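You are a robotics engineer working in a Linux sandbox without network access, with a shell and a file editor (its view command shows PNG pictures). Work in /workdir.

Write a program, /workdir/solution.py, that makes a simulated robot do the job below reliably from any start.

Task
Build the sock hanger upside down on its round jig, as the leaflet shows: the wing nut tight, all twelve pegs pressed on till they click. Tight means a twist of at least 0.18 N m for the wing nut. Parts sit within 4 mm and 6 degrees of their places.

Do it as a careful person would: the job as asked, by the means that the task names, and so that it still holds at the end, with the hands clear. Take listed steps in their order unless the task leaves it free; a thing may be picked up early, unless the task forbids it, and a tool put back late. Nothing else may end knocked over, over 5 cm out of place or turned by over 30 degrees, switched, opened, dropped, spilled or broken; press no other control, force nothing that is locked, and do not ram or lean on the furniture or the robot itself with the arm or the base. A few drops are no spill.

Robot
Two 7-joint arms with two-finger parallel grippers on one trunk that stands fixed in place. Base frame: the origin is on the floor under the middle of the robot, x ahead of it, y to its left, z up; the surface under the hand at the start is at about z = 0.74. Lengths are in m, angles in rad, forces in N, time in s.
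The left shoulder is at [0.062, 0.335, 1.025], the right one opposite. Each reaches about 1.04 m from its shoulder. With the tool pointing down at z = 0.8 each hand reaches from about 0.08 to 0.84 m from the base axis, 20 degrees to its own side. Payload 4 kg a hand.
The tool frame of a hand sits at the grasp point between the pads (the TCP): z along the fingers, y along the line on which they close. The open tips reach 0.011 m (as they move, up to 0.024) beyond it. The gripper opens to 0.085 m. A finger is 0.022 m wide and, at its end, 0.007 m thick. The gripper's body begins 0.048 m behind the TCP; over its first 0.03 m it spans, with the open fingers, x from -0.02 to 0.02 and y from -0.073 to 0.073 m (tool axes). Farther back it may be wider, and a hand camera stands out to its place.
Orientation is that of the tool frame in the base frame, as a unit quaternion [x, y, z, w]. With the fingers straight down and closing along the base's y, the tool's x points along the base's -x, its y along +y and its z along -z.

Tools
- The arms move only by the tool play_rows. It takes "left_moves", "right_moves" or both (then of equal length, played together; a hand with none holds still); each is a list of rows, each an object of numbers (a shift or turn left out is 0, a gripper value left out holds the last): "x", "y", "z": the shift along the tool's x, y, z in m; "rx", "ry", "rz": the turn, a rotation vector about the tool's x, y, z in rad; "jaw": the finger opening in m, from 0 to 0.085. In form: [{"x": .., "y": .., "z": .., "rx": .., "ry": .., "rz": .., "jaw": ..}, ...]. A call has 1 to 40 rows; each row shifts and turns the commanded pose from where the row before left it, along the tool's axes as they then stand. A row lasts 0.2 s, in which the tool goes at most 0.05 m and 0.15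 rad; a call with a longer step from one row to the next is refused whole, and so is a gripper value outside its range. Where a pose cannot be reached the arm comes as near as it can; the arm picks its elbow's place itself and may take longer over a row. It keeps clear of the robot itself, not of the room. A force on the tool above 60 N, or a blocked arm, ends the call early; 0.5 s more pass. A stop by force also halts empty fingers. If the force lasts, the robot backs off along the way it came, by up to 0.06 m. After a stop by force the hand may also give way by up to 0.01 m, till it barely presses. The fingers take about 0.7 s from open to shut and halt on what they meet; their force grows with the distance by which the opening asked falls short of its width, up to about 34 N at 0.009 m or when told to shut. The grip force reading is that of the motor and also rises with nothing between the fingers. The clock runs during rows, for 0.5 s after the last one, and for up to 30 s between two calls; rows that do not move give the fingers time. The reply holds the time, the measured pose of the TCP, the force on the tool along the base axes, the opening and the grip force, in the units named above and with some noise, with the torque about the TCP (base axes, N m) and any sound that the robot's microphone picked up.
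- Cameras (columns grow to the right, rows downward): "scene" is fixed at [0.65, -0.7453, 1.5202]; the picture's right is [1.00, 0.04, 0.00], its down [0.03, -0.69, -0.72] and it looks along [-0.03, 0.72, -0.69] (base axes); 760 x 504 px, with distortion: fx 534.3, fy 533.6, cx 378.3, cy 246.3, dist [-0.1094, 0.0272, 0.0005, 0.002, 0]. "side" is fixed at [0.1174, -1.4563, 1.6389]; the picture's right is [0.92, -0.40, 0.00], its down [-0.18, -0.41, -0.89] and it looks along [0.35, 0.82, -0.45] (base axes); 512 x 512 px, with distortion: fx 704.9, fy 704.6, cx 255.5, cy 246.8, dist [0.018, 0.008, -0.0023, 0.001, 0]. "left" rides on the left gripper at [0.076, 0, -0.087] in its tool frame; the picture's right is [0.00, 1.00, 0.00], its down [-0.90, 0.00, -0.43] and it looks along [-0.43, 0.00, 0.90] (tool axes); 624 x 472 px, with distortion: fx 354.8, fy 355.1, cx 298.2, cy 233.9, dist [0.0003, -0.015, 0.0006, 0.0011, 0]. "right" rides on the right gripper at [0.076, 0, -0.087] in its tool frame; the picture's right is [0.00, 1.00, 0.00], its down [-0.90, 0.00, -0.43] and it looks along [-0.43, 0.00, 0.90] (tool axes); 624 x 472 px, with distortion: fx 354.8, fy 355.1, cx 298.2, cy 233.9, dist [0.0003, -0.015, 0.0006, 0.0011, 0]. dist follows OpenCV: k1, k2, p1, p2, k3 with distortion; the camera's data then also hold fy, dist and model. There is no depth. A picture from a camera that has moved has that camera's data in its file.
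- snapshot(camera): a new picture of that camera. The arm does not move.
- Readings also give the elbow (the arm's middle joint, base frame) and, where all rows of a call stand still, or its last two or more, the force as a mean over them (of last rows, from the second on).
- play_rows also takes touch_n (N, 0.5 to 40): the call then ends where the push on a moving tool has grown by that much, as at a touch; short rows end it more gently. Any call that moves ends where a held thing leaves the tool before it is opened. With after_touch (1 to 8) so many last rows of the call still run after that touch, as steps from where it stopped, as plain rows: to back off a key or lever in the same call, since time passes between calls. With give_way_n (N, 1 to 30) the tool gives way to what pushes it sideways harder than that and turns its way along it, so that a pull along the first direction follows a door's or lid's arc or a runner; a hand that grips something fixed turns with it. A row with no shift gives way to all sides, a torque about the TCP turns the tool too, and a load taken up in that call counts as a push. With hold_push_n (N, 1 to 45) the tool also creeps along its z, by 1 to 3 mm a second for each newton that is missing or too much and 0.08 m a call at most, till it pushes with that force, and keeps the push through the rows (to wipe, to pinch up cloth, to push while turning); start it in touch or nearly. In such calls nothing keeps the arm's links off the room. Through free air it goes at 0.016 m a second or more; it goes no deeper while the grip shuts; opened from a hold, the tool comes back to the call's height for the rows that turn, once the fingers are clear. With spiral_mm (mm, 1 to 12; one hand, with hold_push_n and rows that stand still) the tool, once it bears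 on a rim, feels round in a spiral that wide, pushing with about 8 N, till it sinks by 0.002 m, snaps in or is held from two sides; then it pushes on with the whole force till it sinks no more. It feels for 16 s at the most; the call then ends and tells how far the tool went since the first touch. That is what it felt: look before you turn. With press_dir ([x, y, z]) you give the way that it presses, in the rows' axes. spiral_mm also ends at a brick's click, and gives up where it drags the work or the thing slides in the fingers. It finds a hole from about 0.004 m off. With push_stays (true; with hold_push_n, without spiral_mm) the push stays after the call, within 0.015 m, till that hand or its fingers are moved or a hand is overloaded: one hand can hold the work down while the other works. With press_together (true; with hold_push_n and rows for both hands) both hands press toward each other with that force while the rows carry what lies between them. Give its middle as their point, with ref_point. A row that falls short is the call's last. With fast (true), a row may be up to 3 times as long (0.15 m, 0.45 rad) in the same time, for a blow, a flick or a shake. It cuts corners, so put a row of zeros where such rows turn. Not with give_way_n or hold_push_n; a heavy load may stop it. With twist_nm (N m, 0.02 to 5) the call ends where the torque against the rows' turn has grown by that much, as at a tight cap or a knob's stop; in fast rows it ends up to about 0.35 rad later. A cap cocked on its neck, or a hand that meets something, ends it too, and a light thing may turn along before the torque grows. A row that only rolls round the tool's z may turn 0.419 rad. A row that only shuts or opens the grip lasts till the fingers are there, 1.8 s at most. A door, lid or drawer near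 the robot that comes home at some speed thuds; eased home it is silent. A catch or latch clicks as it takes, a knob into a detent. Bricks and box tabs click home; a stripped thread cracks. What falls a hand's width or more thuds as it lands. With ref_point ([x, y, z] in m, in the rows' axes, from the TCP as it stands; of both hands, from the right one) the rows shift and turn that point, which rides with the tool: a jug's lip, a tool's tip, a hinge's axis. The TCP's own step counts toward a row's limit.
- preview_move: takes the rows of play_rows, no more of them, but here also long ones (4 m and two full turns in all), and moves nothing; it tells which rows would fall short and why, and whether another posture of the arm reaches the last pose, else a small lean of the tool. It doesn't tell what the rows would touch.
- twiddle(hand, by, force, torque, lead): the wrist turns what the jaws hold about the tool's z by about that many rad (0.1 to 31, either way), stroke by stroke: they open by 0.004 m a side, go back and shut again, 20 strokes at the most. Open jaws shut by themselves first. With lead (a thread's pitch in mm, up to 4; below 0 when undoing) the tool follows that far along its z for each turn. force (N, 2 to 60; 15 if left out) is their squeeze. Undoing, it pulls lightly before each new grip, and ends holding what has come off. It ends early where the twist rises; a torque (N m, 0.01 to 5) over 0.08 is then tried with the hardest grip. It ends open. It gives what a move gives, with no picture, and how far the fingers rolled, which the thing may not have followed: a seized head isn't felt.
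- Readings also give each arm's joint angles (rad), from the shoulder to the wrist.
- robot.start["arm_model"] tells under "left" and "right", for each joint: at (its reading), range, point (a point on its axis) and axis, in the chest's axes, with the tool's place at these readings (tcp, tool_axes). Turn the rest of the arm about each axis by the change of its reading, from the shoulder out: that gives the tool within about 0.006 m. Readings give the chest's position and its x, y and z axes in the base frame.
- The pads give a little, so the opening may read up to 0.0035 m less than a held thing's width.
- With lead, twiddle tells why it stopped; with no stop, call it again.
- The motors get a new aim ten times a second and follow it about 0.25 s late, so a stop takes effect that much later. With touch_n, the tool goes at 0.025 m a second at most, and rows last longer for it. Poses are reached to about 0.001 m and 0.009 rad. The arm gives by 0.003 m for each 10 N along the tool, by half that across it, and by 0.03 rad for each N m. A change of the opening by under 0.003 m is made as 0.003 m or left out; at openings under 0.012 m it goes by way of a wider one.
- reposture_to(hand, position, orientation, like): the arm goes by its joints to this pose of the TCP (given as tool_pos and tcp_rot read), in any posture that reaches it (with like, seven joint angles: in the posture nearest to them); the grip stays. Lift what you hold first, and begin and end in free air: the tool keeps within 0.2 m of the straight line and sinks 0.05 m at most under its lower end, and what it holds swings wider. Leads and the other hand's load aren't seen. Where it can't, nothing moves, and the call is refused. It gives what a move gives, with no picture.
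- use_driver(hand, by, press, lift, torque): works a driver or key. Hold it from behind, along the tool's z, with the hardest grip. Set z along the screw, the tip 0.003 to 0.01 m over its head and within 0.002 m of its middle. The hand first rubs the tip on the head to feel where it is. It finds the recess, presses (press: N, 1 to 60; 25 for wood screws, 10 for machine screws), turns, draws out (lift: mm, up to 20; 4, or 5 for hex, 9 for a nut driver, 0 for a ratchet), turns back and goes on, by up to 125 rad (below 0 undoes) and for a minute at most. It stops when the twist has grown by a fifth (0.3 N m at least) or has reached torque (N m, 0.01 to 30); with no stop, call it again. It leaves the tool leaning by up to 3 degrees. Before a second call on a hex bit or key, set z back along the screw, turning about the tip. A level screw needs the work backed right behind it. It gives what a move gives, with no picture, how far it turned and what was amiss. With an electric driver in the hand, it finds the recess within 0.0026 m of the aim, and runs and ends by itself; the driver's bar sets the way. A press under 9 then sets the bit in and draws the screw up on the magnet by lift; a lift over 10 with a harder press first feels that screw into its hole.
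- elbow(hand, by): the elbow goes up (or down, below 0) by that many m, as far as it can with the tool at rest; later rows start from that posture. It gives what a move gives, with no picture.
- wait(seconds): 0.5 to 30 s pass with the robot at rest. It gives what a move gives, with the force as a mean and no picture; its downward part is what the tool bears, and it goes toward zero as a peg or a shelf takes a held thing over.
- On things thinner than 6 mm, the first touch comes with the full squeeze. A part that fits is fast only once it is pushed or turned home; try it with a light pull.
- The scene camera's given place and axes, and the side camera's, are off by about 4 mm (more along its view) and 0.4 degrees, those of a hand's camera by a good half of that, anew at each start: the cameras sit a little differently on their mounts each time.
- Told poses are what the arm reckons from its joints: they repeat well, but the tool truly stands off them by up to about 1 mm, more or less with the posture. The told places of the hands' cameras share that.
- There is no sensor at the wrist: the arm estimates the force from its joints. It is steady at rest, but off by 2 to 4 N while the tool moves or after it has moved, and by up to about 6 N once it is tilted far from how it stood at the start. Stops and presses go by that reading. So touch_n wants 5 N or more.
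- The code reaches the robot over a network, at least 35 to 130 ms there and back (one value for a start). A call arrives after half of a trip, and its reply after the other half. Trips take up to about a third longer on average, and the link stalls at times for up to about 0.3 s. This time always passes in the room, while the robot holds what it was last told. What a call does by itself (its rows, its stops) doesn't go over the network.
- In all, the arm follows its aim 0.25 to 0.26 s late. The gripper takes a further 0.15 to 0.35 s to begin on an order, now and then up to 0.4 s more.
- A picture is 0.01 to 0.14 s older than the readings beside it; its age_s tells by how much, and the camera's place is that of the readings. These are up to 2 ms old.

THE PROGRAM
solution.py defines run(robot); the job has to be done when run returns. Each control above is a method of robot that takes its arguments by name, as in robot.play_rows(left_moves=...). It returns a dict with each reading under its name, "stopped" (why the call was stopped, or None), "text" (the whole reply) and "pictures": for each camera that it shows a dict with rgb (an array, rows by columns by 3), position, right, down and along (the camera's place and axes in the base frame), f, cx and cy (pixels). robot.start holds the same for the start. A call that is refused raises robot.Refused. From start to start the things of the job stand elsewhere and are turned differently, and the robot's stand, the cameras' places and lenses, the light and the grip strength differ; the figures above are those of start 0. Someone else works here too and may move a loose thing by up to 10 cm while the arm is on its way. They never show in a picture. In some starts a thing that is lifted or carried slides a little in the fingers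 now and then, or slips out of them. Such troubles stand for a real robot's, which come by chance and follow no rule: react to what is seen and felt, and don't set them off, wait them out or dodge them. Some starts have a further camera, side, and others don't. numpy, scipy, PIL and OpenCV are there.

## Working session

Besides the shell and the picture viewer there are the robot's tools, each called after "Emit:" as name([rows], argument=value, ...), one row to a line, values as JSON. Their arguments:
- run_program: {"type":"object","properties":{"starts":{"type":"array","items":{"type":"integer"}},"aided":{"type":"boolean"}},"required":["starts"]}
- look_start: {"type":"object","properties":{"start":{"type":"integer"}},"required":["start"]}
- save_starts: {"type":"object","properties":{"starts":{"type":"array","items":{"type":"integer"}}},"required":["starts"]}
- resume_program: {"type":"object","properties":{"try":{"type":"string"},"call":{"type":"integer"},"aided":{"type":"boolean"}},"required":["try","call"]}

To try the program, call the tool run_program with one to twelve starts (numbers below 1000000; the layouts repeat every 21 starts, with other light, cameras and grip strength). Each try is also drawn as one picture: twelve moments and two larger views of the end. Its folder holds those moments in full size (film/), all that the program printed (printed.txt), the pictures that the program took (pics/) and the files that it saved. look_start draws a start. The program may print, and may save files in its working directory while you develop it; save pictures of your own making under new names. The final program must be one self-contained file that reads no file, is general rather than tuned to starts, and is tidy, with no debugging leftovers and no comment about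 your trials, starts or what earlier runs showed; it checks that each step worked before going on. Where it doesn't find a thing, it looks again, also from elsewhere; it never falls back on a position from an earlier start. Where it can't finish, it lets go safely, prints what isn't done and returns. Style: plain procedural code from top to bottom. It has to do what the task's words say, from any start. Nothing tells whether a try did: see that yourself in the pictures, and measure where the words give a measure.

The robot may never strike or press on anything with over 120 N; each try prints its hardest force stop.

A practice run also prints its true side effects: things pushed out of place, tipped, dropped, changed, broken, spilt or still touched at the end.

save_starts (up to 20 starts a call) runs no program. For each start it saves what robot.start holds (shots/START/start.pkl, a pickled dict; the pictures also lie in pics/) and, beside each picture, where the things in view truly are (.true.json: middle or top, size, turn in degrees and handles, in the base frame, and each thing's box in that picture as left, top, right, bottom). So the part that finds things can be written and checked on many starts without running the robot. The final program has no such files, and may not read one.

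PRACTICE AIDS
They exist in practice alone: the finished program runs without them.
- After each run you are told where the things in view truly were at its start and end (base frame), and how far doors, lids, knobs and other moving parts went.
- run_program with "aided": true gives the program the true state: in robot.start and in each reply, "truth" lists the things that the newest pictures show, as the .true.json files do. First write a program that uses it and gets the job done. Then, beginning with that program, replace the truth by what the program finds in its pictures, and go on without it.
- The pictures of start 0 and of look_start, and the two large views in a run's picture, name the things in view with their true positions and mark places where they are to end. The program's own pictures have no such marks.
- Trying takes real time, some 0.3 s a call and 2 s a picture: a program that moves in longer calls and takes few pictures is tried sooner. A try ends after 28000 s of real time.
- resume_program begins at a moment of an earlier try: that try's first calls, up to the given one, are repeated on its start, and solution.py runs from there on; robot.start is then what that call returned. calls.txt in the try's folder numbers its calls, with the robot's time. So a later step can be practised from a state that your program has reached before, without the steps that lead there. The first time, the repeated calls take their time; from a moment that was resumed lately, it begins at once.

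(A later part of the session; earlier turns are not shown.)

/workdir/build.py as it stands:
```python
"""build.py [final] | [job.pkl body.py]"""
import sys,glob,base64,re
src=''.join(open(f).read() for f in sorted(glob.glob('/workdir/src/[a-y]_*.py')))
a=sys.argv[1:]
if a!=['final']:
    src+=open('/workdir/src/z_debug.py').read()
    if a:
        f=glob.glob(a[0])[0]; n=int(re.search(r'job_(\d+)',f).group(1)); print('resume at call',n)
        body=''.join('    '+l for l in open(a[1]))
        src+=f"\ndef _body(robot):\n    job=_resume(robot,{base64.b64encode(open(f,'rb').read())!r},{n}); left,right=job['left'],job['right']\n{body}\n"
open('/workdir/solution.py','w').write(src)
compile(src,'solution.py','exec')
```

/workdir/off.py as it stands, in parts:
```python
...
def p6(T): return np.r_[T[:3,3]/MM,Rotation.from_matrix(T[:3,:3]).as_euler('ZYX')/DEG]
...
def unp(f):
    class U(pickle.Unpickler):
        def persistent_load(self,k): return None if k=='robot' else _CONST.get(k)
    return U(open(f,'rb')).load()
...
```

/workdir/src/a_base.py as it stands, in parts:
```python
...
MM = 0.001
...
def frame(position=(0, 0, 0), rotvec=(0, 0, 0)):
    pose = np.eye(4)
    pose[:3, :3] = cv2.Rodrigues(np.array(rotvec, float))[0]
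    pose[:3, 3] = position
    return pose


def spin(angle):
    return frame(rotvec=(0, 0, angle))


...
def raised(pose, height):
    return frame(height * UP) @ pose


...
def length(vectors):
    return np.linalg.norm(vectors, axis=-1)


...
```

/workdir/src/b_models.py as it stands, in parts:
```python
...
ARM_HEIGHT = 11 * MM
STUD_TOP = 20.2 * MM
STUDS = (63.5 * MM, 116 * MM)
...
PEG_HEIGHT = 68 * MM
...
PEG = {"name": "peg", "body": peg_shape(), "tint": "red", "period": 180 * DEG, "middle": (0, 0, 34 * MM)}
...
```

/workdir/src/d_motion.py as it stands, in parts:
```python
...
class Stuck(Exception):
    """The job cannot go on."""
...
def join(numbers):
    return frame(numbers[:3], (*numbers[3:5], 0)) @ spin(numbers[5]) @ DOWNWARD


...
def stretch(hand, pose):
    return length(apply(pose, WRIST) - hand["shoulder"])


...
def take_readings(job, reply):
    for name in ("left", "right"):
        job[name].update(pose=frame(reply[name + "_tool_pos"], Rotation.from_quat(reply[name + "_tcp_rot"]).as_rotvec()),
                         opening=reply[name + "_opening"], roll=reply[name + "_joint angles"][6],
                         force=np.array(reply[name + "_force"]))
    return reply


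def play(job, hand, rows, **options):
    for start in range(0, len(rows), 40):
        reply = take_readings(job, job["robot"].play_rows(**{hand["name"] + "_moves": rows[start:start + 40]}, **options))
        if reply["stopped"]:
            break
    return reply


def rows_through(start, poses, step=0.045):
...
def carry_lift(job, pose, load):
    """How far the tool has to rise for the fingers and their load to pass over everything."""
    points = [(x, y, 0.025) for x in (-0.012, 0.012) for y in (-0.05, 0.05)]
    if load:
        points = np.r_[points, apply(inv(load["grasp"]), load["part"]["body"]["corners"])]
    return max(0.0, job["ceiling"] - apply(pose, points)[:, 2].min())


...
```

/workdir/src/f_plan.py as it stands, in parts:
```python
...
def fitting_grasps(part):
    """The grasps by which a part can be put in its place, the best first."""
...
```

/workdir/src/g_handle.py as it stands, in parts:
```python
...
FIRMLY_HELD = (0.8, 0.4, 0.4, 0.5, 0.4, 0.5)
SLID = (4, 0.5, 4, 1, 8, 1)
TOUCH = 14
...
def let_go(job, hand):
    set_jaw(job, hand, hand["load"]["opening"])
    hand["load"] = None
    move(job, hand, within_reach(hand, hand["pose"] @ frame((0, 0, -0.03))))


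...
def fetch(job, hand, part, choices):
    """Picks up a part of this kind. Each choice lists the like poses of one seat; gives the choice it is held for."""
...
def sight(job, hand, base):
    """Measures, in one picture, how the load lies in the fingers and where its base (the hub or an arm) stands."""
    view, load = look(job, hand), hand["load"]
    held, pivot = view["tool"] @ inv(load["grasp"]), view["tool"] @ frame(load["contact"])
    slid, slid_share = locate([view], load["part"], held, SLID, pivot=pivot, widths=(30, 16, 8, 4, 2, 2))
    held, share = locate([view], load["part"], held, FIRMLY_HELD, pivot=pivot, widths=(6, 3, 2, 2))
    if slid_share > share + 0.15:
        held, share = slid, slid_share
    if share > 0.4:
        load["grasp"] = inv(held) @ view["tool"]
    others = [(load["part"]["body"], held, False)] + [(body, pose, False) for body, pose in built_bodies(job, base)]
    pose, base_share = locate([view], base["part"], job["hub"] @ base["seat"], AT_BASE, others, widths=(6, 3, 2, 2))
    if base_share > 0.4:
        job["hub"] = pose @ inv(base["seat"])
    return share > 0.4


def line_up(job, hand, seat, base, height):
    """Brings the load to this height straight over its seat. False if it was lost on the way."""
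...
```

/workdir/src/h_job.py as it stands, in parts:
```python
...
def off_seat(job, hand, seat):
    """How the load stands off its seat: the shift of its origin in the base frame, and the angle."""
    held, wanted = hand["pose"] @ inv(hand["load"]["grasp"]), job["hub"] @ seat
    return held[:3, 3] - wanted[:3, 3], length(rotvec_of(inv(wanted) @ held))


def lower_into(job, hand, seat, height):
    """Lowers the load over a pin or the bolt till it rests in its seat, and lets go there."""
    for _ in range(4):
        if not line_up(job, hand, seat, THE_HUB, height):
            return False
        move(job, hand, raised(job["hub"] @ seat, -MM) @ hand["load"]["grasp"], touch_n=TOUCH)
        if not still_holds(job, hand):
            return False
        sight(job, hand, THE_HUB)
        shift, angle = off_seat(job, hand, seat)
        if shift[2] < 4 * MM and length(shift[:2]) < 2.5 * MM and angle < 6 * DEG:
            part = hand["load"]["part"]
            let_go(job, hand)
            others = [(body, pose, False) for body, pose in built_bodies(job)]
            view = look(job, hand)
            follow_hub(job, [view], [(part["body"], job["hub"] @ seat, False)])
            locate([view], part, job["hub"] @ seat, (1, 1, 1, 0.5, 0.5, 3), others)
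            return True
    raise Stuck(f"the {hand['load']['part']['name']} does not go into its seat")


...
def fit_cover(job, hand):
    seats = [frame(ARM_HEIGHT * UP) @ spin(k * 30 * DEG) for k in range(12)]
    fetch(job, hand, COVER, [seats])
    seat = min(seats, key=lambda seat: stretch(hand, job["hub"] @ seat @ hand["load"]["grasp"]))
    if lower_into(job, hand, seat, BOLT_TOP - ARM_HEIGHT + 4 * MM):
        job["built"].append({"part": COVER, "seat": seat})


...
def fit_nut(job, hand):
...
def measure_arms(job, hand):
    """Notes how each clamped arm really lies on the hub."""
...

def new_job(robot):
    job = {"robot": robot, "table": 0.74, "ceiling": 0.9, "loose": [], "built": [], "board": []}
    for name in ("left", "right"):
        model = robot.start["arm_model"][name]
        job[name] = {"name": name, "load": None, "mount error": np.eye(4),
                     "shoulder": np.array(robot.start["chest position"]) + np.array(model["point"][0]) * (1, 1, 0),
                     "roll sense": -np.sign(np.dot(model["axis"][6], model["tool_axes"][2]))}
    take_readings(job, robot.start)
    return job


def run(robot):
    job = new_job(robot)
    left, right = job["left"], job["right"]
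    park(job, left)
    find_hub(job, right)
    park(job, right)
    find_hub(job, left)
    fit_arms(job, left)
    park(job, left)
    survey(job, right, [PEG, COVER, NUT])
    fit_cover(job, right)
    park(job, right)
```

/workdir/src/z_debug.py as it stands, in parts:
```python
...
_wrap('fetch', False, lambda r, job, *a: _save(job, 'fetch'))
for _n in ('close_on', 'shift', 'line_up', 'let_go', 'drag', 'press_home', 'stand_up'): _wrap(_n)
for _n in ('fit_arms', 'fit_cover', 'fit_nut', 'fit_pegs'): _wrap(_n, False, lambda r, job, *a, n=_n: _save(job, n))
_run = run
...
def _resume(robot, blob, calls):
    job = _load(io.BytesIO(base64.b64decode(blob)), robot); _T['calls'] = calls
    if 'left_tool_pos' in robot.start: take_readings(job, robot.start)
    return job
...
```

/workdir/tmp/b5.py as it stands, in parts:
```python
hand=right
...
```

```bash
cd /workdir && python - <<'E'
s=open('src/h_job.py').read()
s=s.replace('''def new_job(robot):''','''def press_on(job, hand, seat, arm):
    """Presses the held peg straight down on its stud till it clicks, and lets go. False if it was lost."""
    for _ in range(4):
        if not line_up(job, hand, seat, arm, STUD_TOP - ARM_HEIGHT + 4 * MM):
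            return False
        aim, idle, job["heard"] = hand["pose"], hand["force"][2], ""
        for depth in [0.014] + [0.005] * 14:
            goal = raised(aim, -depth)
            stopped = play(job, hand, rows_through(aim, [goal], 0.004) + [{"x": 0.0}] * 2)["stopped"]
            aim = hand["pose"] if stopped else goal
            on_rim = off_seat(job, hand, seat)[0][2] > 6.5 * MM
            if stopped or clicked(job) or hand["force"][2] - idle > (20 if on_rim else 48):
                break
        play(job, hand, rows_through(aim, [hand["pose"]], 0.01) + [{"x": 0.0}] * 2)
        if clicked(job):
            let_go(job, hand)
            return True
    raise Stuck("a peg does not click on its stud")


def fit_pegs(job, hand, stud):
    job["ceiling"] = job["hub"][2, 3] + ARM_HEIGHT + PEG_HEIGHT + 0.008
    bare = {id(arm): arm for arm in job["built"][:6]}
    choices = [[arm["seat"] @ frame((stud, 0, ARM_HEIGHT)) @ spin(turn) for turn in (0, np.pi)] for arm in job["built"][:6]]
    choices.sort(key=lambda seats: -length((job["hub"] @ seats[0])[:3, 3] - hand["shoulder"]))
    for _ in range(12):
        seats = fetch(job, hand, PEG, choices)
        seat = min(seats, key=lambda seat: stretch(hand, job["hub"] @ seat @ hand["load"]["grasp"]))
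        arm = max(job["built"][:6], key=lambda arm: arm["seat"][:3, 0] @ seat[:3, 3])
        if press_on(job, hand, seat, arm):
            job["built"].append({"part": PEG, "seat": seat})
            choices = [other for other in choices if other is not seats]
        if not choices:
            return
    raise Stuck("the pegs kept getting lost")


def new_job(robot):''').replace('''    bare = {id(arm): arm for arm in job["built"][:6]}\n''','')
s=s.replace('''"board": []}''','''"board": [], "heard": ""}''')
s=s.replace('''    fit_cover(job, right)
''','''    fit_cover(job, right)
    fit_nut(job, right)
    measure_arms(job, right)
    for stud in STUDS:
        fit_pegs(job, right, stud)
''')
s=s.replace('''def lower_into(''','''def clicked(job):
    return "snap" in job["heard"] or "click" in job["heard"]


def lower_into(''')
open('src/h_job.py','w').write(s)
s=open('src/d_motion.py').read()
s=s.replace('''force=np.array(reply[name + "_force"]))
''','''force=np.array(reply[name + "_force"]))
    job["heard"] += "".join(line for line in reply.get("text", "").splitlines() if line.startswith("heard"))
''')
open('src/d_motion.py','w').write(s)
s=open('src/g_handle.py').read()
s=s.replace('SLID = (4, 0.5, 4, 1, 8, 1)','SLID = (4, 0.3, 4, 0.4, 8, 0.6)')
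s=s.replace('''    if slid_share > share + 0.15:
        held, share = slid, slid_share
    if share > 0.4:''','''    if slid_share > share + (0.05 if length((slid - held)[:2, 3]) > MM else 0.15):
        held, share = slid, slid_share
    if share > 0.3:''').replace('return share > 0.4','return share > 0.3')
open('src/g_handle.py','w').write(s)
s=open('src/z_debug.py').read()
s=s.replace("'press_home'","'press_on'").replace("'fit_nut', 'fit_pegs'","'fit_nut', 'measure_arms', 'fit_pegs'")
s=s.replace("    if 'left_tool_pos' in robot.start:","    job.setdefault('heard', '')\n    if 'left_tool_pos' in robot.start:")
open('src/z_debug.py','w').write(s)
E
python build.py; time python - <<'E'
exec(open('/workdir/off.py').read())
job=unp('/workdir/runs/018_start0/job_0276_measured.pkl'); hand=job['right']
job["ceiling"] = job["hub"][2, 3] + ARM_HEIGHT + PEG_HEIGHT + 0.008
for stud in STUDS:
  for arm in job['built'][:6]:
    seats=[arm["seat"] @ frame((stud, 0, ARM_HEIGHT)) @ spin(turn) for turn in (0, np.pi)]
    out=[]
    for h in fitting_grasps(PEG)[::2]:
        load=dict(h,part=PEG)
        out.append(min(max(stretch(hand,t),stretch(hand,raised(t,carry_lift(job,t,load)))) for t in [job['hub']@s@h['grasp'] for s in seats]))
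    print(p6(job['hub']@seats[0])[[0,1,3]],np.array(out)*1000)
E
```

```text
[756.92 -41.47 -30.59] [751.39 720.47 699.89 683.34]
[688.43  85.31  88.29] [753.29 723.74 704.11 688.35]
[758.69  40.04  27.8 ] [750.66 694.33 655.24 622.64]
[ 612.33  -37.57 -151.9 ] [598.95 542.97 503.47 470.01]
[681.95 -82.39 -92.33] [687.89 668.46 655.9  646.04]
[615.76  48.03 146.12] [693.51 676.04 664.81 656.05]
[802.11 -68.19 -30.59] [778.51 744.97 722.56 704.47]
[690.   137.78  88.29] [779.28 747.01 725.48 708.12]
[805.13  64.52  27.8 ] [800.28 743.96 705.03 672.66]
[ 566.01  -62.3  -151.9 ] [551.83 496.16 456.64 422.94]
[ 679.81 -134.85  -92.33] [675.25 659.7  649.8  642.13]
[572.18  77.3  146.12] [682.89 669.32 660.74 654.16]
real	0m0.461s
user	0m0.544s
sys	0m0.065s
```

```bash
cd /workdir && wc -l src/* && cat src/a_base.py src/b_models.py src/c_vision.py
```

```text
  151 src/a_base.py
  113 src/b_models.py
  221 src/c_vision.py
  134 src/d_motion.py
   99 src/e_find.py
  105 src/f_plan.py
  120 src/g_handle.py
  195 src/h_job.py
   80 src/z_debug.py
 1218 total
"""Builds the sock hanger on its jig: six arms, the cover, the wing nut, then the inner and the outer pegs.

Every part is found in the hand cameras' pictures by fitting its shape to the edges seen there.
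Poses are 4 x 4 matrices in the base frame; lengths are in m, except that shapes are drawn in mm.
"""
import functools

import cv2
import numpy as np
from scipy.spatial.transform import Rotation

MM = 0.001
DEG = np.pi / 180
UP = np.array([0.0, 0.0, 1.0])


# ---------------------------------------------------------------- frames

def frame(position=(0, 0, 0), rotvec=(0, 0, 0)):
    pose = np.eye(4)
    pose[:3, :3] = cv2.Rodrigues(np.array(rotvec, float))[0]
    pose[:3, 3] = position
    return pose


def spin(angle):
    return frame(rotvec=(0, 0, angle))


def spin_about(pose, angle):
    return pose @ spin(angle) @ inv(pose)


def raised(pose, height):
    return frame(height * UP) @ pose


def inv(pose):
    back = np.eye(4)
    back[:3, :3] = pose[:3, :3].T
    back[:3, 3] = -pose[:3, :3].T @ pose[:3, 3]
    return back


def apply(pose, points):
    return np.asarray(points, float) @ pose[:3, :3].T + pose[:3, 3]


def rotvec_of(pose):
    return Rotation.from_matrix(pose[:3, :3]).as_rotvec()


def length(vectors):
    return np.linalg.norm(vectors, axis=-1)


def unit(vectors):
    return vectors / np.maximum(length(vectors), 1e-12)[..., None]


def azimuth(vector):
    return np.arctan2(vector[1], vector[0])


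def level_way(angle):
    return np.array([np.cos(angle), np.sin(angle), 0.0])


def nearest_turn(angle, wanted, period=2 * np.pi):
    return angle + period * np.round((wanted - angle) / period)


# ---------------------------------------------------------------- shapes

def circle(radius, x=0.0, y=0.0, corners=16):
    angles = 2 * np.pi * np.arange(corners) / corners
    return np.stack([x + radius * np.cos(angles), y + radius * np.sin(angles)], 1)


def turned(outline, angle):
    return np.array(outline, float) @ spin(angle)[:2, :2].T


def loop(outline, z):
    return [(x, y, z) for x, y in list(outline) + [outline[0]]]


def prism(outline, low, high, top=None):
    return np.array([loop(outline, low)[:-1], loop(outline if top is None else top, high)[:-1]], float)


def box(x0, x1, y0, y1, low, high):
    return prism([(x0, y0), (x1, y0), (x1, y1), (x0, y1)], low, high)


def plate(profile, half_thickness, side=1):
    """A flat solid drawn in the x-z plane, mirrored in x where side is -1."""
    return prism(profile, -half_thickness, half_thickness)[..., [0, 2, 1]] * (side, 1, 1)


def shape(solids=(), lines=()):
    """A body made of convex solids (two rings of corners each) and of lines that show on it."""
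    corners, edges, sides, planes, starts, marks = [], [], [], [], [], []
    for solid in solids:
        count, first, face = solid.shape[1], len(corners), len(planes)
        low, high = solid * MM
        normals = np.r_[np.cross(np.roll(low, -1, 0) - high, np.roll(high, -1, 0) - low),
                        [np.cross(ring, np.roll(ring, -1, 0)).sum(0) for ring in (low, high)]]
        anchors = np.r_[low, low[:1], high[:1]]
        normals = unit(normals * np.sign(((anchors - solid.mean((0, 1)) * MM) * normals).sum(1))[:, None])
        starts.append(face)
        planes += list(np.c_[normals, -(normals * anchors).sum(1)])
        corners += list(low) + list(high)
        for i in range(count):
            j = (i + 1) % count
            edges += [(first + i, first + j), (first + count + i, first + count + j), (first + j, first + count + j)]
            sides += [(face + i, face + count), (face + i, face + count + 1), (face + i, face + j)]
    dots = [np.linspace(corners[a], corners[b], int(length(corners[a] - corners[b]) / (6 * MM)) + 2) for a, b in edges]
    for line in lines:
        marks += [(len(corners) + i, len(corners) + i + 1) for i in range(len(line) - 1)]
        corners += list(np.array(line, float) * MM)
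    return {"solids": [solid.reshape(-1, 3) * MM for solid in solids], "corners": np.array(corners),
            "edges": np.array(edges, int).reshape(-1, 2), "sides": np.array(sides, int).reshape(-1, 2),
            "planes": np.array(planes).reshape(-1, 4), "starts": np.array(starts, int),
            "marks": np.array(marks, int).reshape(-1, 2),
            "dots": np.unique(np.concatenate(dots + [np.zeros((0, 3))]).round(5), axis=0)}


def first_hit(body, eye, points):
    """Where the rays from the eye to the points first meet the body, as a share of their length."""
    if not body["solids"] or not len(points):
        return np.full(len(points), np.inf)
    normals = body["planes"][:, :3]
    rate = (points - eye) @ normals.T
    share = -(normals @ eye + body["planes"][:, 3]) / np.where(np.abs(rate) < 1e-12, 1e-12, rate)
    enter = np.maximum.reduceat(np.where(rate <= -1e-12, share, 0), body["starts"], axis=1)
    leave = np.minimum.reduceat(np.where(rate > -1e-12, share, np.inf), body["starts"], axis=1)
    return np.where(enter < leave, enter, np.inf).min(1)


def gap_between(body, pose, other, other_pose, enough=0.02):
    """The free space between two bodies, counted up to enough; below zero where they overlap."""
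    gap = enough
    for solid, dots, relative in ((body, other["dots"], inv(pose) @ other_pose),
                                  (other, body["dots"], inv(other_pose) @ pose)):
        dots = apply(relative, dots)
        dots = dots[((dots > solid["corners"].min(0) - enough) & (dots < solid["corners"].max(0) + enough)).all(1)]
        if len(dots):
            heights = dots @ solid["planes"][:, :3].T + solid["planes"][:, 3]
            gap = min(gap, np.maximum.reduceat(heights, solid["starts"], axis=1).min())
    return gap


# ---------------------------------------------------------------- the hanger's parts and the jig

JIG_HEIGHT = 82.5 * MM
JIG_RADIUS = 154 * MM
PIN_RADIUS = 21 * MM
BOLT_TOP = 34.9 * MM
ARM_HEIGHT = 11 * MM
STUD_TOP = 20.2 * MM
STUDS = (63.5 * MM, 116 * MM)
COVER_HEIGHT = 9.2 * MM
PEG_HEIGHT = 68 * MM
BOARD_HEIGHT = 10.5 * MM


def hub_shape():
    block = [(28.35, -6.8), (37.3, -12.4), (39.4, 0), (37.3, 12.4), (28.35, 6.8)]
    blocks = [turned(block, (30 + 60 * k) * DEG) for k in range(6)]
    pins = circle(PIN_RADIUS / MM, corners=6)
    solids = [prism(outline, 0, 7.46) for outline in blocks]
    solids += [prism(circle(3, *pin, corners=8), 0, 9.9) for pin in pins] + [prism(circle(4), 0, 33.9)]
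    lines = [loop(outline, 7.46) for outline in blocks] + [loop(circle(2.13, *pin, corners=12), 10.9) for pin in pins]
    return shape(solids, lines + [loop(circle(3.06, corners=12), 34.9)])


def arm_shape():
    solids = [prism(circle(7.05), 0, 10.9), box(5.9, 129.7, -6.27, 6.27, 0, 10.9)]
    solids += [prism(circle(2.8, x / MM, corners=12), 10.9, 19.9) for x in STUDS]
    return shape(solids, [loop(circle(3.6), 10.3)])


def peg_shape():
    solids = [prism(circle(6.63), 0, 10.5), box(-2, 2, -4.7, 4.7, 10.5, 38)]
    lever = [[(8.64, 12.3), (11.04, 12.6), (6.73, 38.3), (2, 38.3)], [(0, 38.3), (6.73, 38.3), (7.23, 55.3), (0, 55.3)],
             [(0, 55.3), (7.23, 55.3), (3.83, 66.7), (2.53, 67.3), (0, 64.3)]]
    lips = [[(side * 2.75, -5.3, 67.3), (side * 2.75, 5.3, 67.3)] for side in (-1, 1)]
    return shape(solids + [plate(profile, 5.68, side) for profile in lever for side in (-1, 1)], lips)


def nut_shape():
    wing = [(7, 2.4), (16.2, 5.6), (21.8, 14.1), (20.3, 21.8), (14.1, 21.8), (7, 12.8)]
    solids = [prism(circle(8.1, corners=24), 0, 12.4, circle(8.8, corners=24))]
    return shape(solids + [plate(wing, 2.24, side) for side in (-1, 1)], [loop(circle(4.3), 11.7)])


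def cover_shape():
    return shape([prism(circle(26.5, corners=48), 0, 9.2)], [loop(circle(4.5), 8.5)])


def excess(more, less, low, high):
    return np.clip(((more - less) / (more + less + 20) - low) / (high - low), 0, 1)


def tints(rgb):
    """For each colour of part, a picture that is about 1 higher on such a part than beside it."""
    red, green, blue = np.moveaxis(rgb, 2, 0)
    return {"red": excess(red, green + np.maximum(green - blue, 0), 0.04, 0.28), "blue": excess(blue, red, 0.08, 0.35),
            "yellow": excess(green, blue, 0.3, 0.6), "white": np.log(rgb.min(2) + 10) / 0.4}


JIG = shape([prism(circle(JIG_RADIUS / MM, corners=48), -13, 0)])
BOARD_PATCH = shape([box(-28, 28, -28, 28, -10.5, -4)])
HUB = {"name": "hub", "body": hub_shape(), "tint": None, "period": 60 * DEG}
ARM = {"name": "arm", "body": arm_shape(), "tint": "white", "period": 360 * DEG, "middle": (61 * MM, 0, 5.5 * MM)}
COVER = {"name": "cover", "body": cover_shape(), "tint": "blue", "period": 6 * DEG, "middle": (0, 0, 4.6 * MM)}
NUT = {"name": "wing nut", "body": nut_shape(), "tint": "yellow", "period": 180 * DEG, "middle": (0, 0, 9 * MM)}
PEG = {"name": "peg", "body": peg_shape(), "tint": "red", "period": 180 * DEG, "middle": (0, 0, 34 * MM)}
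HUB_DISC = {"name": "hub", "body": shape([prism(circle(41, corners=48), 0, 6)]), "tint": "blue", "period": 6 * DEG,
            "middle": (0, 0, 3 * MM)}


# ---------------------------------------------------------------- the hands

OPEN = 0.085
MOUNT = frame((0.0755, 0, -0.0872), (0, -25.5 * DEG, 0)) @ spin(90 * DEG)


def tip_length(opening):
    """How far the finger tips reach beyond the TCP; they swing on links."""
    return np.sqrt(0.05715 ** 2 - (opening / 2 - 0.0055) ** 2) - 0.03275


def finger_solids(opening):
    inner, tip = opening / 2 / MM, tip_length(opening) / MM
    links = [(inner + 3, tip - 38), (inner + 14, tip - 37), (inner + 33, tip - 44), (68, -70), (7, -84)]
    links = np.array([[(side * (14.5 + 0.085 * (tip - 37 - z)), y, z) for y, z in links] for side in (-1, 1)])
    finger = [box(-11, 11, inner, inner + 7, tip - 38, tip), box(-9, 9, inner + 7, inner + 13.5, tip - 40, tip - 6), links]
    palm = plate([(-20, -48), (20, -48), (43, -85), (-43, -85)], 16)[..., [1, 0, 2]]
    return [solid * (1, side, 1) for solid in finger for side in (-1, 1)] + [palm]


@functools.lru_cache(maxsize=None)
def hand_shape(opening):
    camera = plate([(35, -127), (77, -116), (99, -106), (89, -83), (64, -93), (35, -115)], 16)
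    return shape(finger_solids(opening) + [camera, box(-20, 20, -68, 68, -100, -70), box(-57, -30, -20, 20, -122, -84),
                                           prism(circle(40, corners=12), -260, -100), box(30, 80, -48, 48, -172, -138)])


def pads_shape():
    """The edges of the two wide open pads, as the hand's own camera sees them."""
    lines, tip, root = [], 10.8, -26.6
    for side in (-1, 1):
        face, seam, back = side * 42.55, side * 44.05, side * 49.15
        lines += [[(11, back, tip - 3), (11, back, root + 1)], [(11, seam, tip - 3), (11, seam, root + 1)],
                  [(11, back - 0.7 * side, root), (11, seam + 0.7 * side, root)],
                  [(-11, face, tip - 4), (-11, face, root + 1)], [(8, face, tip), (-8, face, tip)],
                  [(-11, face + 0.4 * side, root), (-11, face + 2.5 * side, root)],
                  [(10.5, back - side, tip - 2.8), (10.5, face + side, tip - 2.8)]]
    return shape(lines=lines)


PADS = {"name": "pads", "body": pads_shape(), "tint": None}


# ---------------------------------------------------------------- fitting shapes to pictures

OUTLINE_BIAS = 0.4  # pixels by which blur and glare may move a whole outline in or out


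def make_view(picture, hand):
    told = np.eye(4)
    left, _, right = np.linalg.svd(np.array([picture["right"], picture["down"], picture["along"]]).T)
    told[:3, :3], told[:3, 3] = left @ right, picture["position"]
    tool = told @ inv(MOUNT)
    rgb = cv2.GaussianBlur(np.asarray(picture["rgb"], np.float32), (0, 0), 0.6)
    return {"rgb": rgb, "tints": tints(rgb), "tool": tool, "camera": tool @ hand["mount error"] @ MOUNT,
            "focal": np.array([picture["f"], picture.get("fy", picture["f"])]), "centre": (picture["cx"], picture["cy"]),
            "dist": picture.get("dist", np.zeros(5)), "fingers": shape(finger_solids(hand["opening"]))}


def project(view, points):
    seen = apply(inv(view["camera"]), points)
    flat = np.clip(seen[..., :2] / np.maximum(seen[..., 2:], 1e-3), -1.6, 1.6)
    x, y = flat[..., 0], flat[..., 1]
    k1, k2, p1, p2, k3 = view["dist"]
    r2 = x * x + y * y
    gain = 1 + r2 * (k1 + r2 * (k2 + r2 * k3))
    return np.stack([x * gain + 2 * p1 * x * y + p2 * (r2 + 2 * x * x),
                     y * gain + p1 * (r2 + 2 * y * y) + 2 * p2 * x * y], -1) * view["focal"] + view["centre"]


def sample(image, pixels, border=cv2.BORDER_REPLICATE):
    if not pixels.size:
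        return np.zeros(pixels.shape[:-1] + image.shape[2:], np.float32)
    return cv2.remap(image, pixels.astype(np.float32), None, cv2.INTER_LINEAR, borderMode=border)


def visible_edges(view, part, pose, others):
    """Points, 3 pixels apart, on the lines and the outline of a part, with the way across the edge at each."""
    body = part["body"]
    eye = apply(inv(pose), view["camera"][:3, 3])
    facing = body["planes"][:, :3] @ eye + body["planes"][:, 3] > 0
    outline = (facing[body["sides"][:, 0]] != facing[body["sides"][:, 1]]) & (part["tint"] is not None)
    pairs = np.r_[body["edges"][outline], body["marks"]]
    outward = np.r_[body["planes"][body["sides"][outline], :3].sum(1), np.zeros((len(body["marks"]), 3))]
    pixels = project(view, apply(pose, body["corners"]))
    spans = np.minimum(length(pixels[pairs[:, 0]] - pixels[pairs[:, 1]]), 600)
    ends = np.cumsum(spans)
    at = np.arange(1.5, ends[-1], 3.0)
    which = np.searchsorted(ends, at)
    first, last = body["corners"][pairs[which, 0]], body["corners"][pairs[which, 1]]
    points = last + (first - last) * ((ends[which] - at) / spans[which])[:, None]
    distance = length(points - eye)
    across = unit(np.cross(last - first, points - eye)) * (distance / view["focal"][0])[:, None]
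    across *= np.where((across * outward[which]).sum(1) < 0, -1, 1)[:, None]
    on_outline = which < outline.sum()
    free = np.isinf(np.minimum(first_hit(body, eye, points + 0.7 * across), first_hit(body, eye, points + 2.5 * across)))
    keep = np.where(on_outline, free, first_hit(body, eye, points) > 1 - MM / distance)
    for other, other_pose, same_colour in others:
        relative = inv(other_pose) @ pose
        for side in (-3, 3):
            hit = first_hit(other, apply(relative, eye), apply(relative, points[keep] + side * across[keep]))
            keep[keep] = np.isinf(hit) if same_colour else hit > 1 - MM / distance[keep]
    where = project(view, apply(pose, points))
    normal = project(view, apply(pose, points + across)) - where
    along = unit(project(view, apply(pose, points + 1e-4 * unit(last - first))) - where)
    normal = unit(normal - along * (normal * along).sum(1, keepdims=True))
    keep &= ((where > 4) & (where < np.array(view["rgb"].shape[1::-1]) - 5)).all(1)
    return {"points": points[keep], "where": where[keep], "normal": normal[keep], "outline": on_outline[keep]}


def match_edges(view, part, edges, width):
    """For each edge point, the pixel on the picture's edge that goes with it, and how much that counts."""
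    steps = np.arange(-width - 2, width + 2.01, 0.5)
    normal = edges["normal"]
    line = edges["where"][:, None] + steps[None, :, None] * normal[:, None]
    profile = sum(sample(view["rgb"], line + k * normal[:, None, ::-1] * (-1, 1)) for k in (-1, 0, 1)) / 3
    slope = length(profile[:, 2:] - profile[:, :-2]) / np.sqrt(profile.mean((1, 2)) / 120 + 0.05)[:, None]
    if part["tint"]:
        tint = np.pad(sample(view["tints"][part["tint"]], line), ((0, 0), (3, 3)), "edge")
        slope *= np.where(edges["outline"][:, None], np.clip((tint[:, :-8] - tint[:, 8:]) / 0.25, 0, 1), 1)
    middle, steps = slope[:, 1:-1], steps[2:-2]
    merit = middle / (middle + 25)
    rows = np.arange(len(normal))
    shifts = np.mgrid[-width:width + 1, -width:width + 1].reshape(2, -1).T
    shifts = shifts[length(shifts) <= width]
    votes = merit[rows, np.round((shifts @ normal.T - steps[0]) * 2).astype(int)].sum(1)
    expected = normal @ shifts[np.argmax(votes * (1 - 0.2 * (length(shifts) / width) ** 2))]
    merit *= (middle >= slope[:, :-2]) & (middle >= slope[:, 2:])
    merit *= np.exp(-0.5 * ((steps - expected[:, None]) / (1 + width / 3)) ** 2)
    best = merit.argmax(1)
    before, peak, after = (slope[rows, best + k] for k in range(3))
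    offset = steps[best] + 0.25 * np.clip((before - after) / np.minimum(before - 2 * peak + after, -1e-6), -1, 1)
    weight = np.where(merit[rows, best] > 0, np.clip((peak - 4) / 12, 0, 1), 0)
    return edges["where"] + offset[:, None] * normal, weight


def fit(sights, poses_for, spread, widths):
    """Sets unknowns, expected within their spread of zero, so that modelled edges meet those in the pictures.

    Each sight is (view, part, bodies that may hide it); poses_for gives each sight's pose for the unknowns.
    Returns the unknowns and, for each sight, the share of its edges that fit, taken in the worst direction.
    """
    x = np.zeros(len(spread))
    for width in widths:
        found = []
        for (view, part, others), pose in zip(sights, poses_for(x * spread)):
            edges = visible_edges(view, part, pose, others)
            found.append((view, edges, *match_edges(view, part, edges, width)))
        if not any(len(weight) for *_, weight in found):
            return x * spread, np.zeros(len(sights))

        def misses(unknowns):
            return np.concatenate([((project(view, apply(pose, edges["points"])) - target) * edges["normal"]).sum(1)
                                   for (view, edges, target, _), pose in zip(found, poses_for(unknowns * spread))])

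        weight = np.concatenate([weight for *_, weight in found])
        miss = misses(x)
        slopes = np.stack([(misses(x + 0.01 * step) - miss) / 0.01 for step in np.eye(len(x))], 1)
        outlines = np.concatenate([edges["outline"] for _, edges, _, _ in found])
        slopes = np.c_[slopes, OUTLINE_BIAS * outlines]
        trust = weight
        for scale in np.geomspace(width, max(0.35, width / 8), 8):
            change = -np.linalg.solve(slopes.T @ (slopes * trust[:, None]) + np.eye(len(x) + 1),
                                      slopes.T @ (trust * miss) + np.r_[x, 0])
            trust = weight / (1 + ((miss + slopes @ change) / scale) ** 2)
        x = x + change[:-1]
    good = np.split(weight * (np.abs(miss + slopes @ change) < 1), np.cumsum([len(w) for *_, w in found])[:-1])
    ways = circle(1, corners=24)[:12]
    facing = [(edges["normal"] @ ways.T) ** 2 for _, edges, _, _ in found]
    return x * spread, np.array([((fits @ faces + 1.5 * fits.sum() / (len(fits) + 6)) / (faces.sum(0) + 1.5)).min()
                                 for fits, faces in zip(good, facing)])


def best_fit(result):
    return result[1]


def locate(views, part, pose, spread, others=(), pivot=None, widths=(10, 6, 3, 2, 2)):
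    """Refines a part's pose; spread is in mm and degrees about the pivot. Also gives the share of edges that fit."""
    pivot = frame(apply(pose, part.get("middle", (0, 0, 0)))) if pivot is None else pivot

    def poses_for(x):
        return [pivot @ frame(x[:3] * MM, x[3:] * DEG) @ inv(pivot) @ pose] * len(views)

    sights = [(view, part, [(view["fingers"], view["tool"], False), *others]) for view in views]
    x, shares = fit(sights, poses_for, np.array(spread, float), widths)
    return poses_for(x)[0], shares.mean()


# ---------------------------------------------------------------- searching pictures for parts

CELL = 2 * MM


def paint(image, outlines, value):
    for corners in outlines:
        cv2.fillConvexPoly(image, cv2.convexHull(np.round(corners * 16).astype(np.int32)), value, cv2.LINE_8, 4)
    return image


def footprint(body, pose, size):
    """The body seen from straight above, less its hole, on a grid of 2 * size + 1 cells a side."""
    def cells(points):
        return (apply(pose, points)[:, :2] / CELL + size) * 4 + 1.5

    image = paint(np.zeros((8 * size + 4,) * 2, np.float32), [cells(solid) for solid in body["solids"]], 1)
    if len(body["marks"]) > 2 and abs(pose[2, 2]) > 0.9:
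        paint(image, [cells(body["corners"][body["marks"][:, 0]])], 0)
    return cv2.resize(image, None, fx=0.25, fy=0.25, interpolation=cv2.INTER_AREA)


def likely_places(view, part, rest, floor, screens):
    """Poses, best first, in which the part's footprint matches its colour; it lies as rest says, on this floor."""
    free = np.ones(view["rgb"].shape[:2], np.float32)
    for body, pose in [(view["fingers"], view["tool"]), *screens]:
        paint(free, [project(view, apply(pose, solid)) for solid in body["solids"]], 0)
    free = cv2.erode(free, np.ones((5, 5), np.uint8))
    eye, axis = view["camera"][:3, 3], view["camera"][:3, 2]
    half = min(0.36, 1.1 * (eye[2] - floor) + 0.04)
    steps = np.arange(-half, half, CELL)
    grid = np.stack([*np.meshgrid(steps, steps), 0 * np.outer(steps, steps)], -1)
    grid += eye + axis * (floor - eye[2]) / min(axis[2], -0.7) * (1, 1, 0) + UP * (floor - eye[2])
    height = apply(rest, part["body"]["corners"])[:, 2].max()
    layers = [project(view, grid + UP * z) for z in np.arange(7 * MM, max(height - 0.015, 8 * MM), 0.02)]
    known = np.min([sample(free, layer, cv2.BORDER_CONSTANT) for layer in layers], 0)
    tint = np.min([sample(view["tints"][part["tint"]], layer) for layer in layers], 0)
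    tint -= tint.mean()
    centred = frame(-apply(rest, part["middle"]) * (1, 1, 0)) @ rest
    size = int(length(apply(centred, part["body"]["corners"])[:, :2]).max() / CELL) + 5
    best, best_turn = np.zeros_like(tint), np.zeros_like(tint)
    period = part["period"] if rest[2, 2] > 0.9 else 2 * np.pi
    for turn in np.arange(0, period - 1e-6, 5 * DEG if size > 25 else 15 * DEG):
        inside = footprint(part["body"], spin(turn) @ centred, size)
        window = cv2.dilate(inside, cv2.getStructuringElement(cv2.MORPH_ELLIPSE, (9, 9)))
        count, total, squares, covered, on_part = (
            cv2.filter2D(image, -1, kernel, borderType=cv2.BORDER_CONSTANT)
            for image, kernel in ((known, window), (known * tint, window), (known * tint * tint, window),
                                  (known, inside), (known * tint, inside)))
        count = np.maximum(count, 1)
        variance = np.maximum(covered - covered ** 2 / count, 1) * (np.abs(squares - total ** 2 / count) + 0.03 * count)
        match = (on_part - covered * total / count) / np.sqrt(variance) * np.clip(covered / inside.sum() / 0.7, 0, 1)
        best_turn = np.where(match > best, turn, best_turn)
        best = np.maximum(best, match)
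    peaks = np.argwhere((best == cv2.dilate(best, np.ones((11, 11), np.uint8))) & (best > 0.45))
    return [frame(grid[i, j]) @ spin(best_turn[i, j]) @ centred for i, j in sorted(peaks, key=lambda p: -best[tuple(p)])]


def search(view, part, rest, floor, screens):
    """The parts of this kind that the view shows lying as rest says on this floor: (pose, share of edges that fit)."""
    middle, others = frame(part["middle"]), [(body, pose, False) for body, pose in screens]
    if part is ARM:
        tries = [frame((slide, 0, 0)) for slide in (-7 * MM, 0, 7 * MM)]
    elif part is PEG and rest[2, 2] > 0.9:
        tries = [spin(turn * DEG) for turn in range(0, 180, 30)]
    else:
        tries = [np.eye(4)]
    found = []
    for place in likely_places(view, part, rest, floor, screens)[:20]:
        fits = [locate([view], part, place @ middle @ change @ inv(middle), (3, 3, 0.3, 0.2, 0.2, 10), others,
                       widths=(5, 3, 2, 2)) for change in tries]
        found.append(max(fits, key=best_fit))
    return found
```

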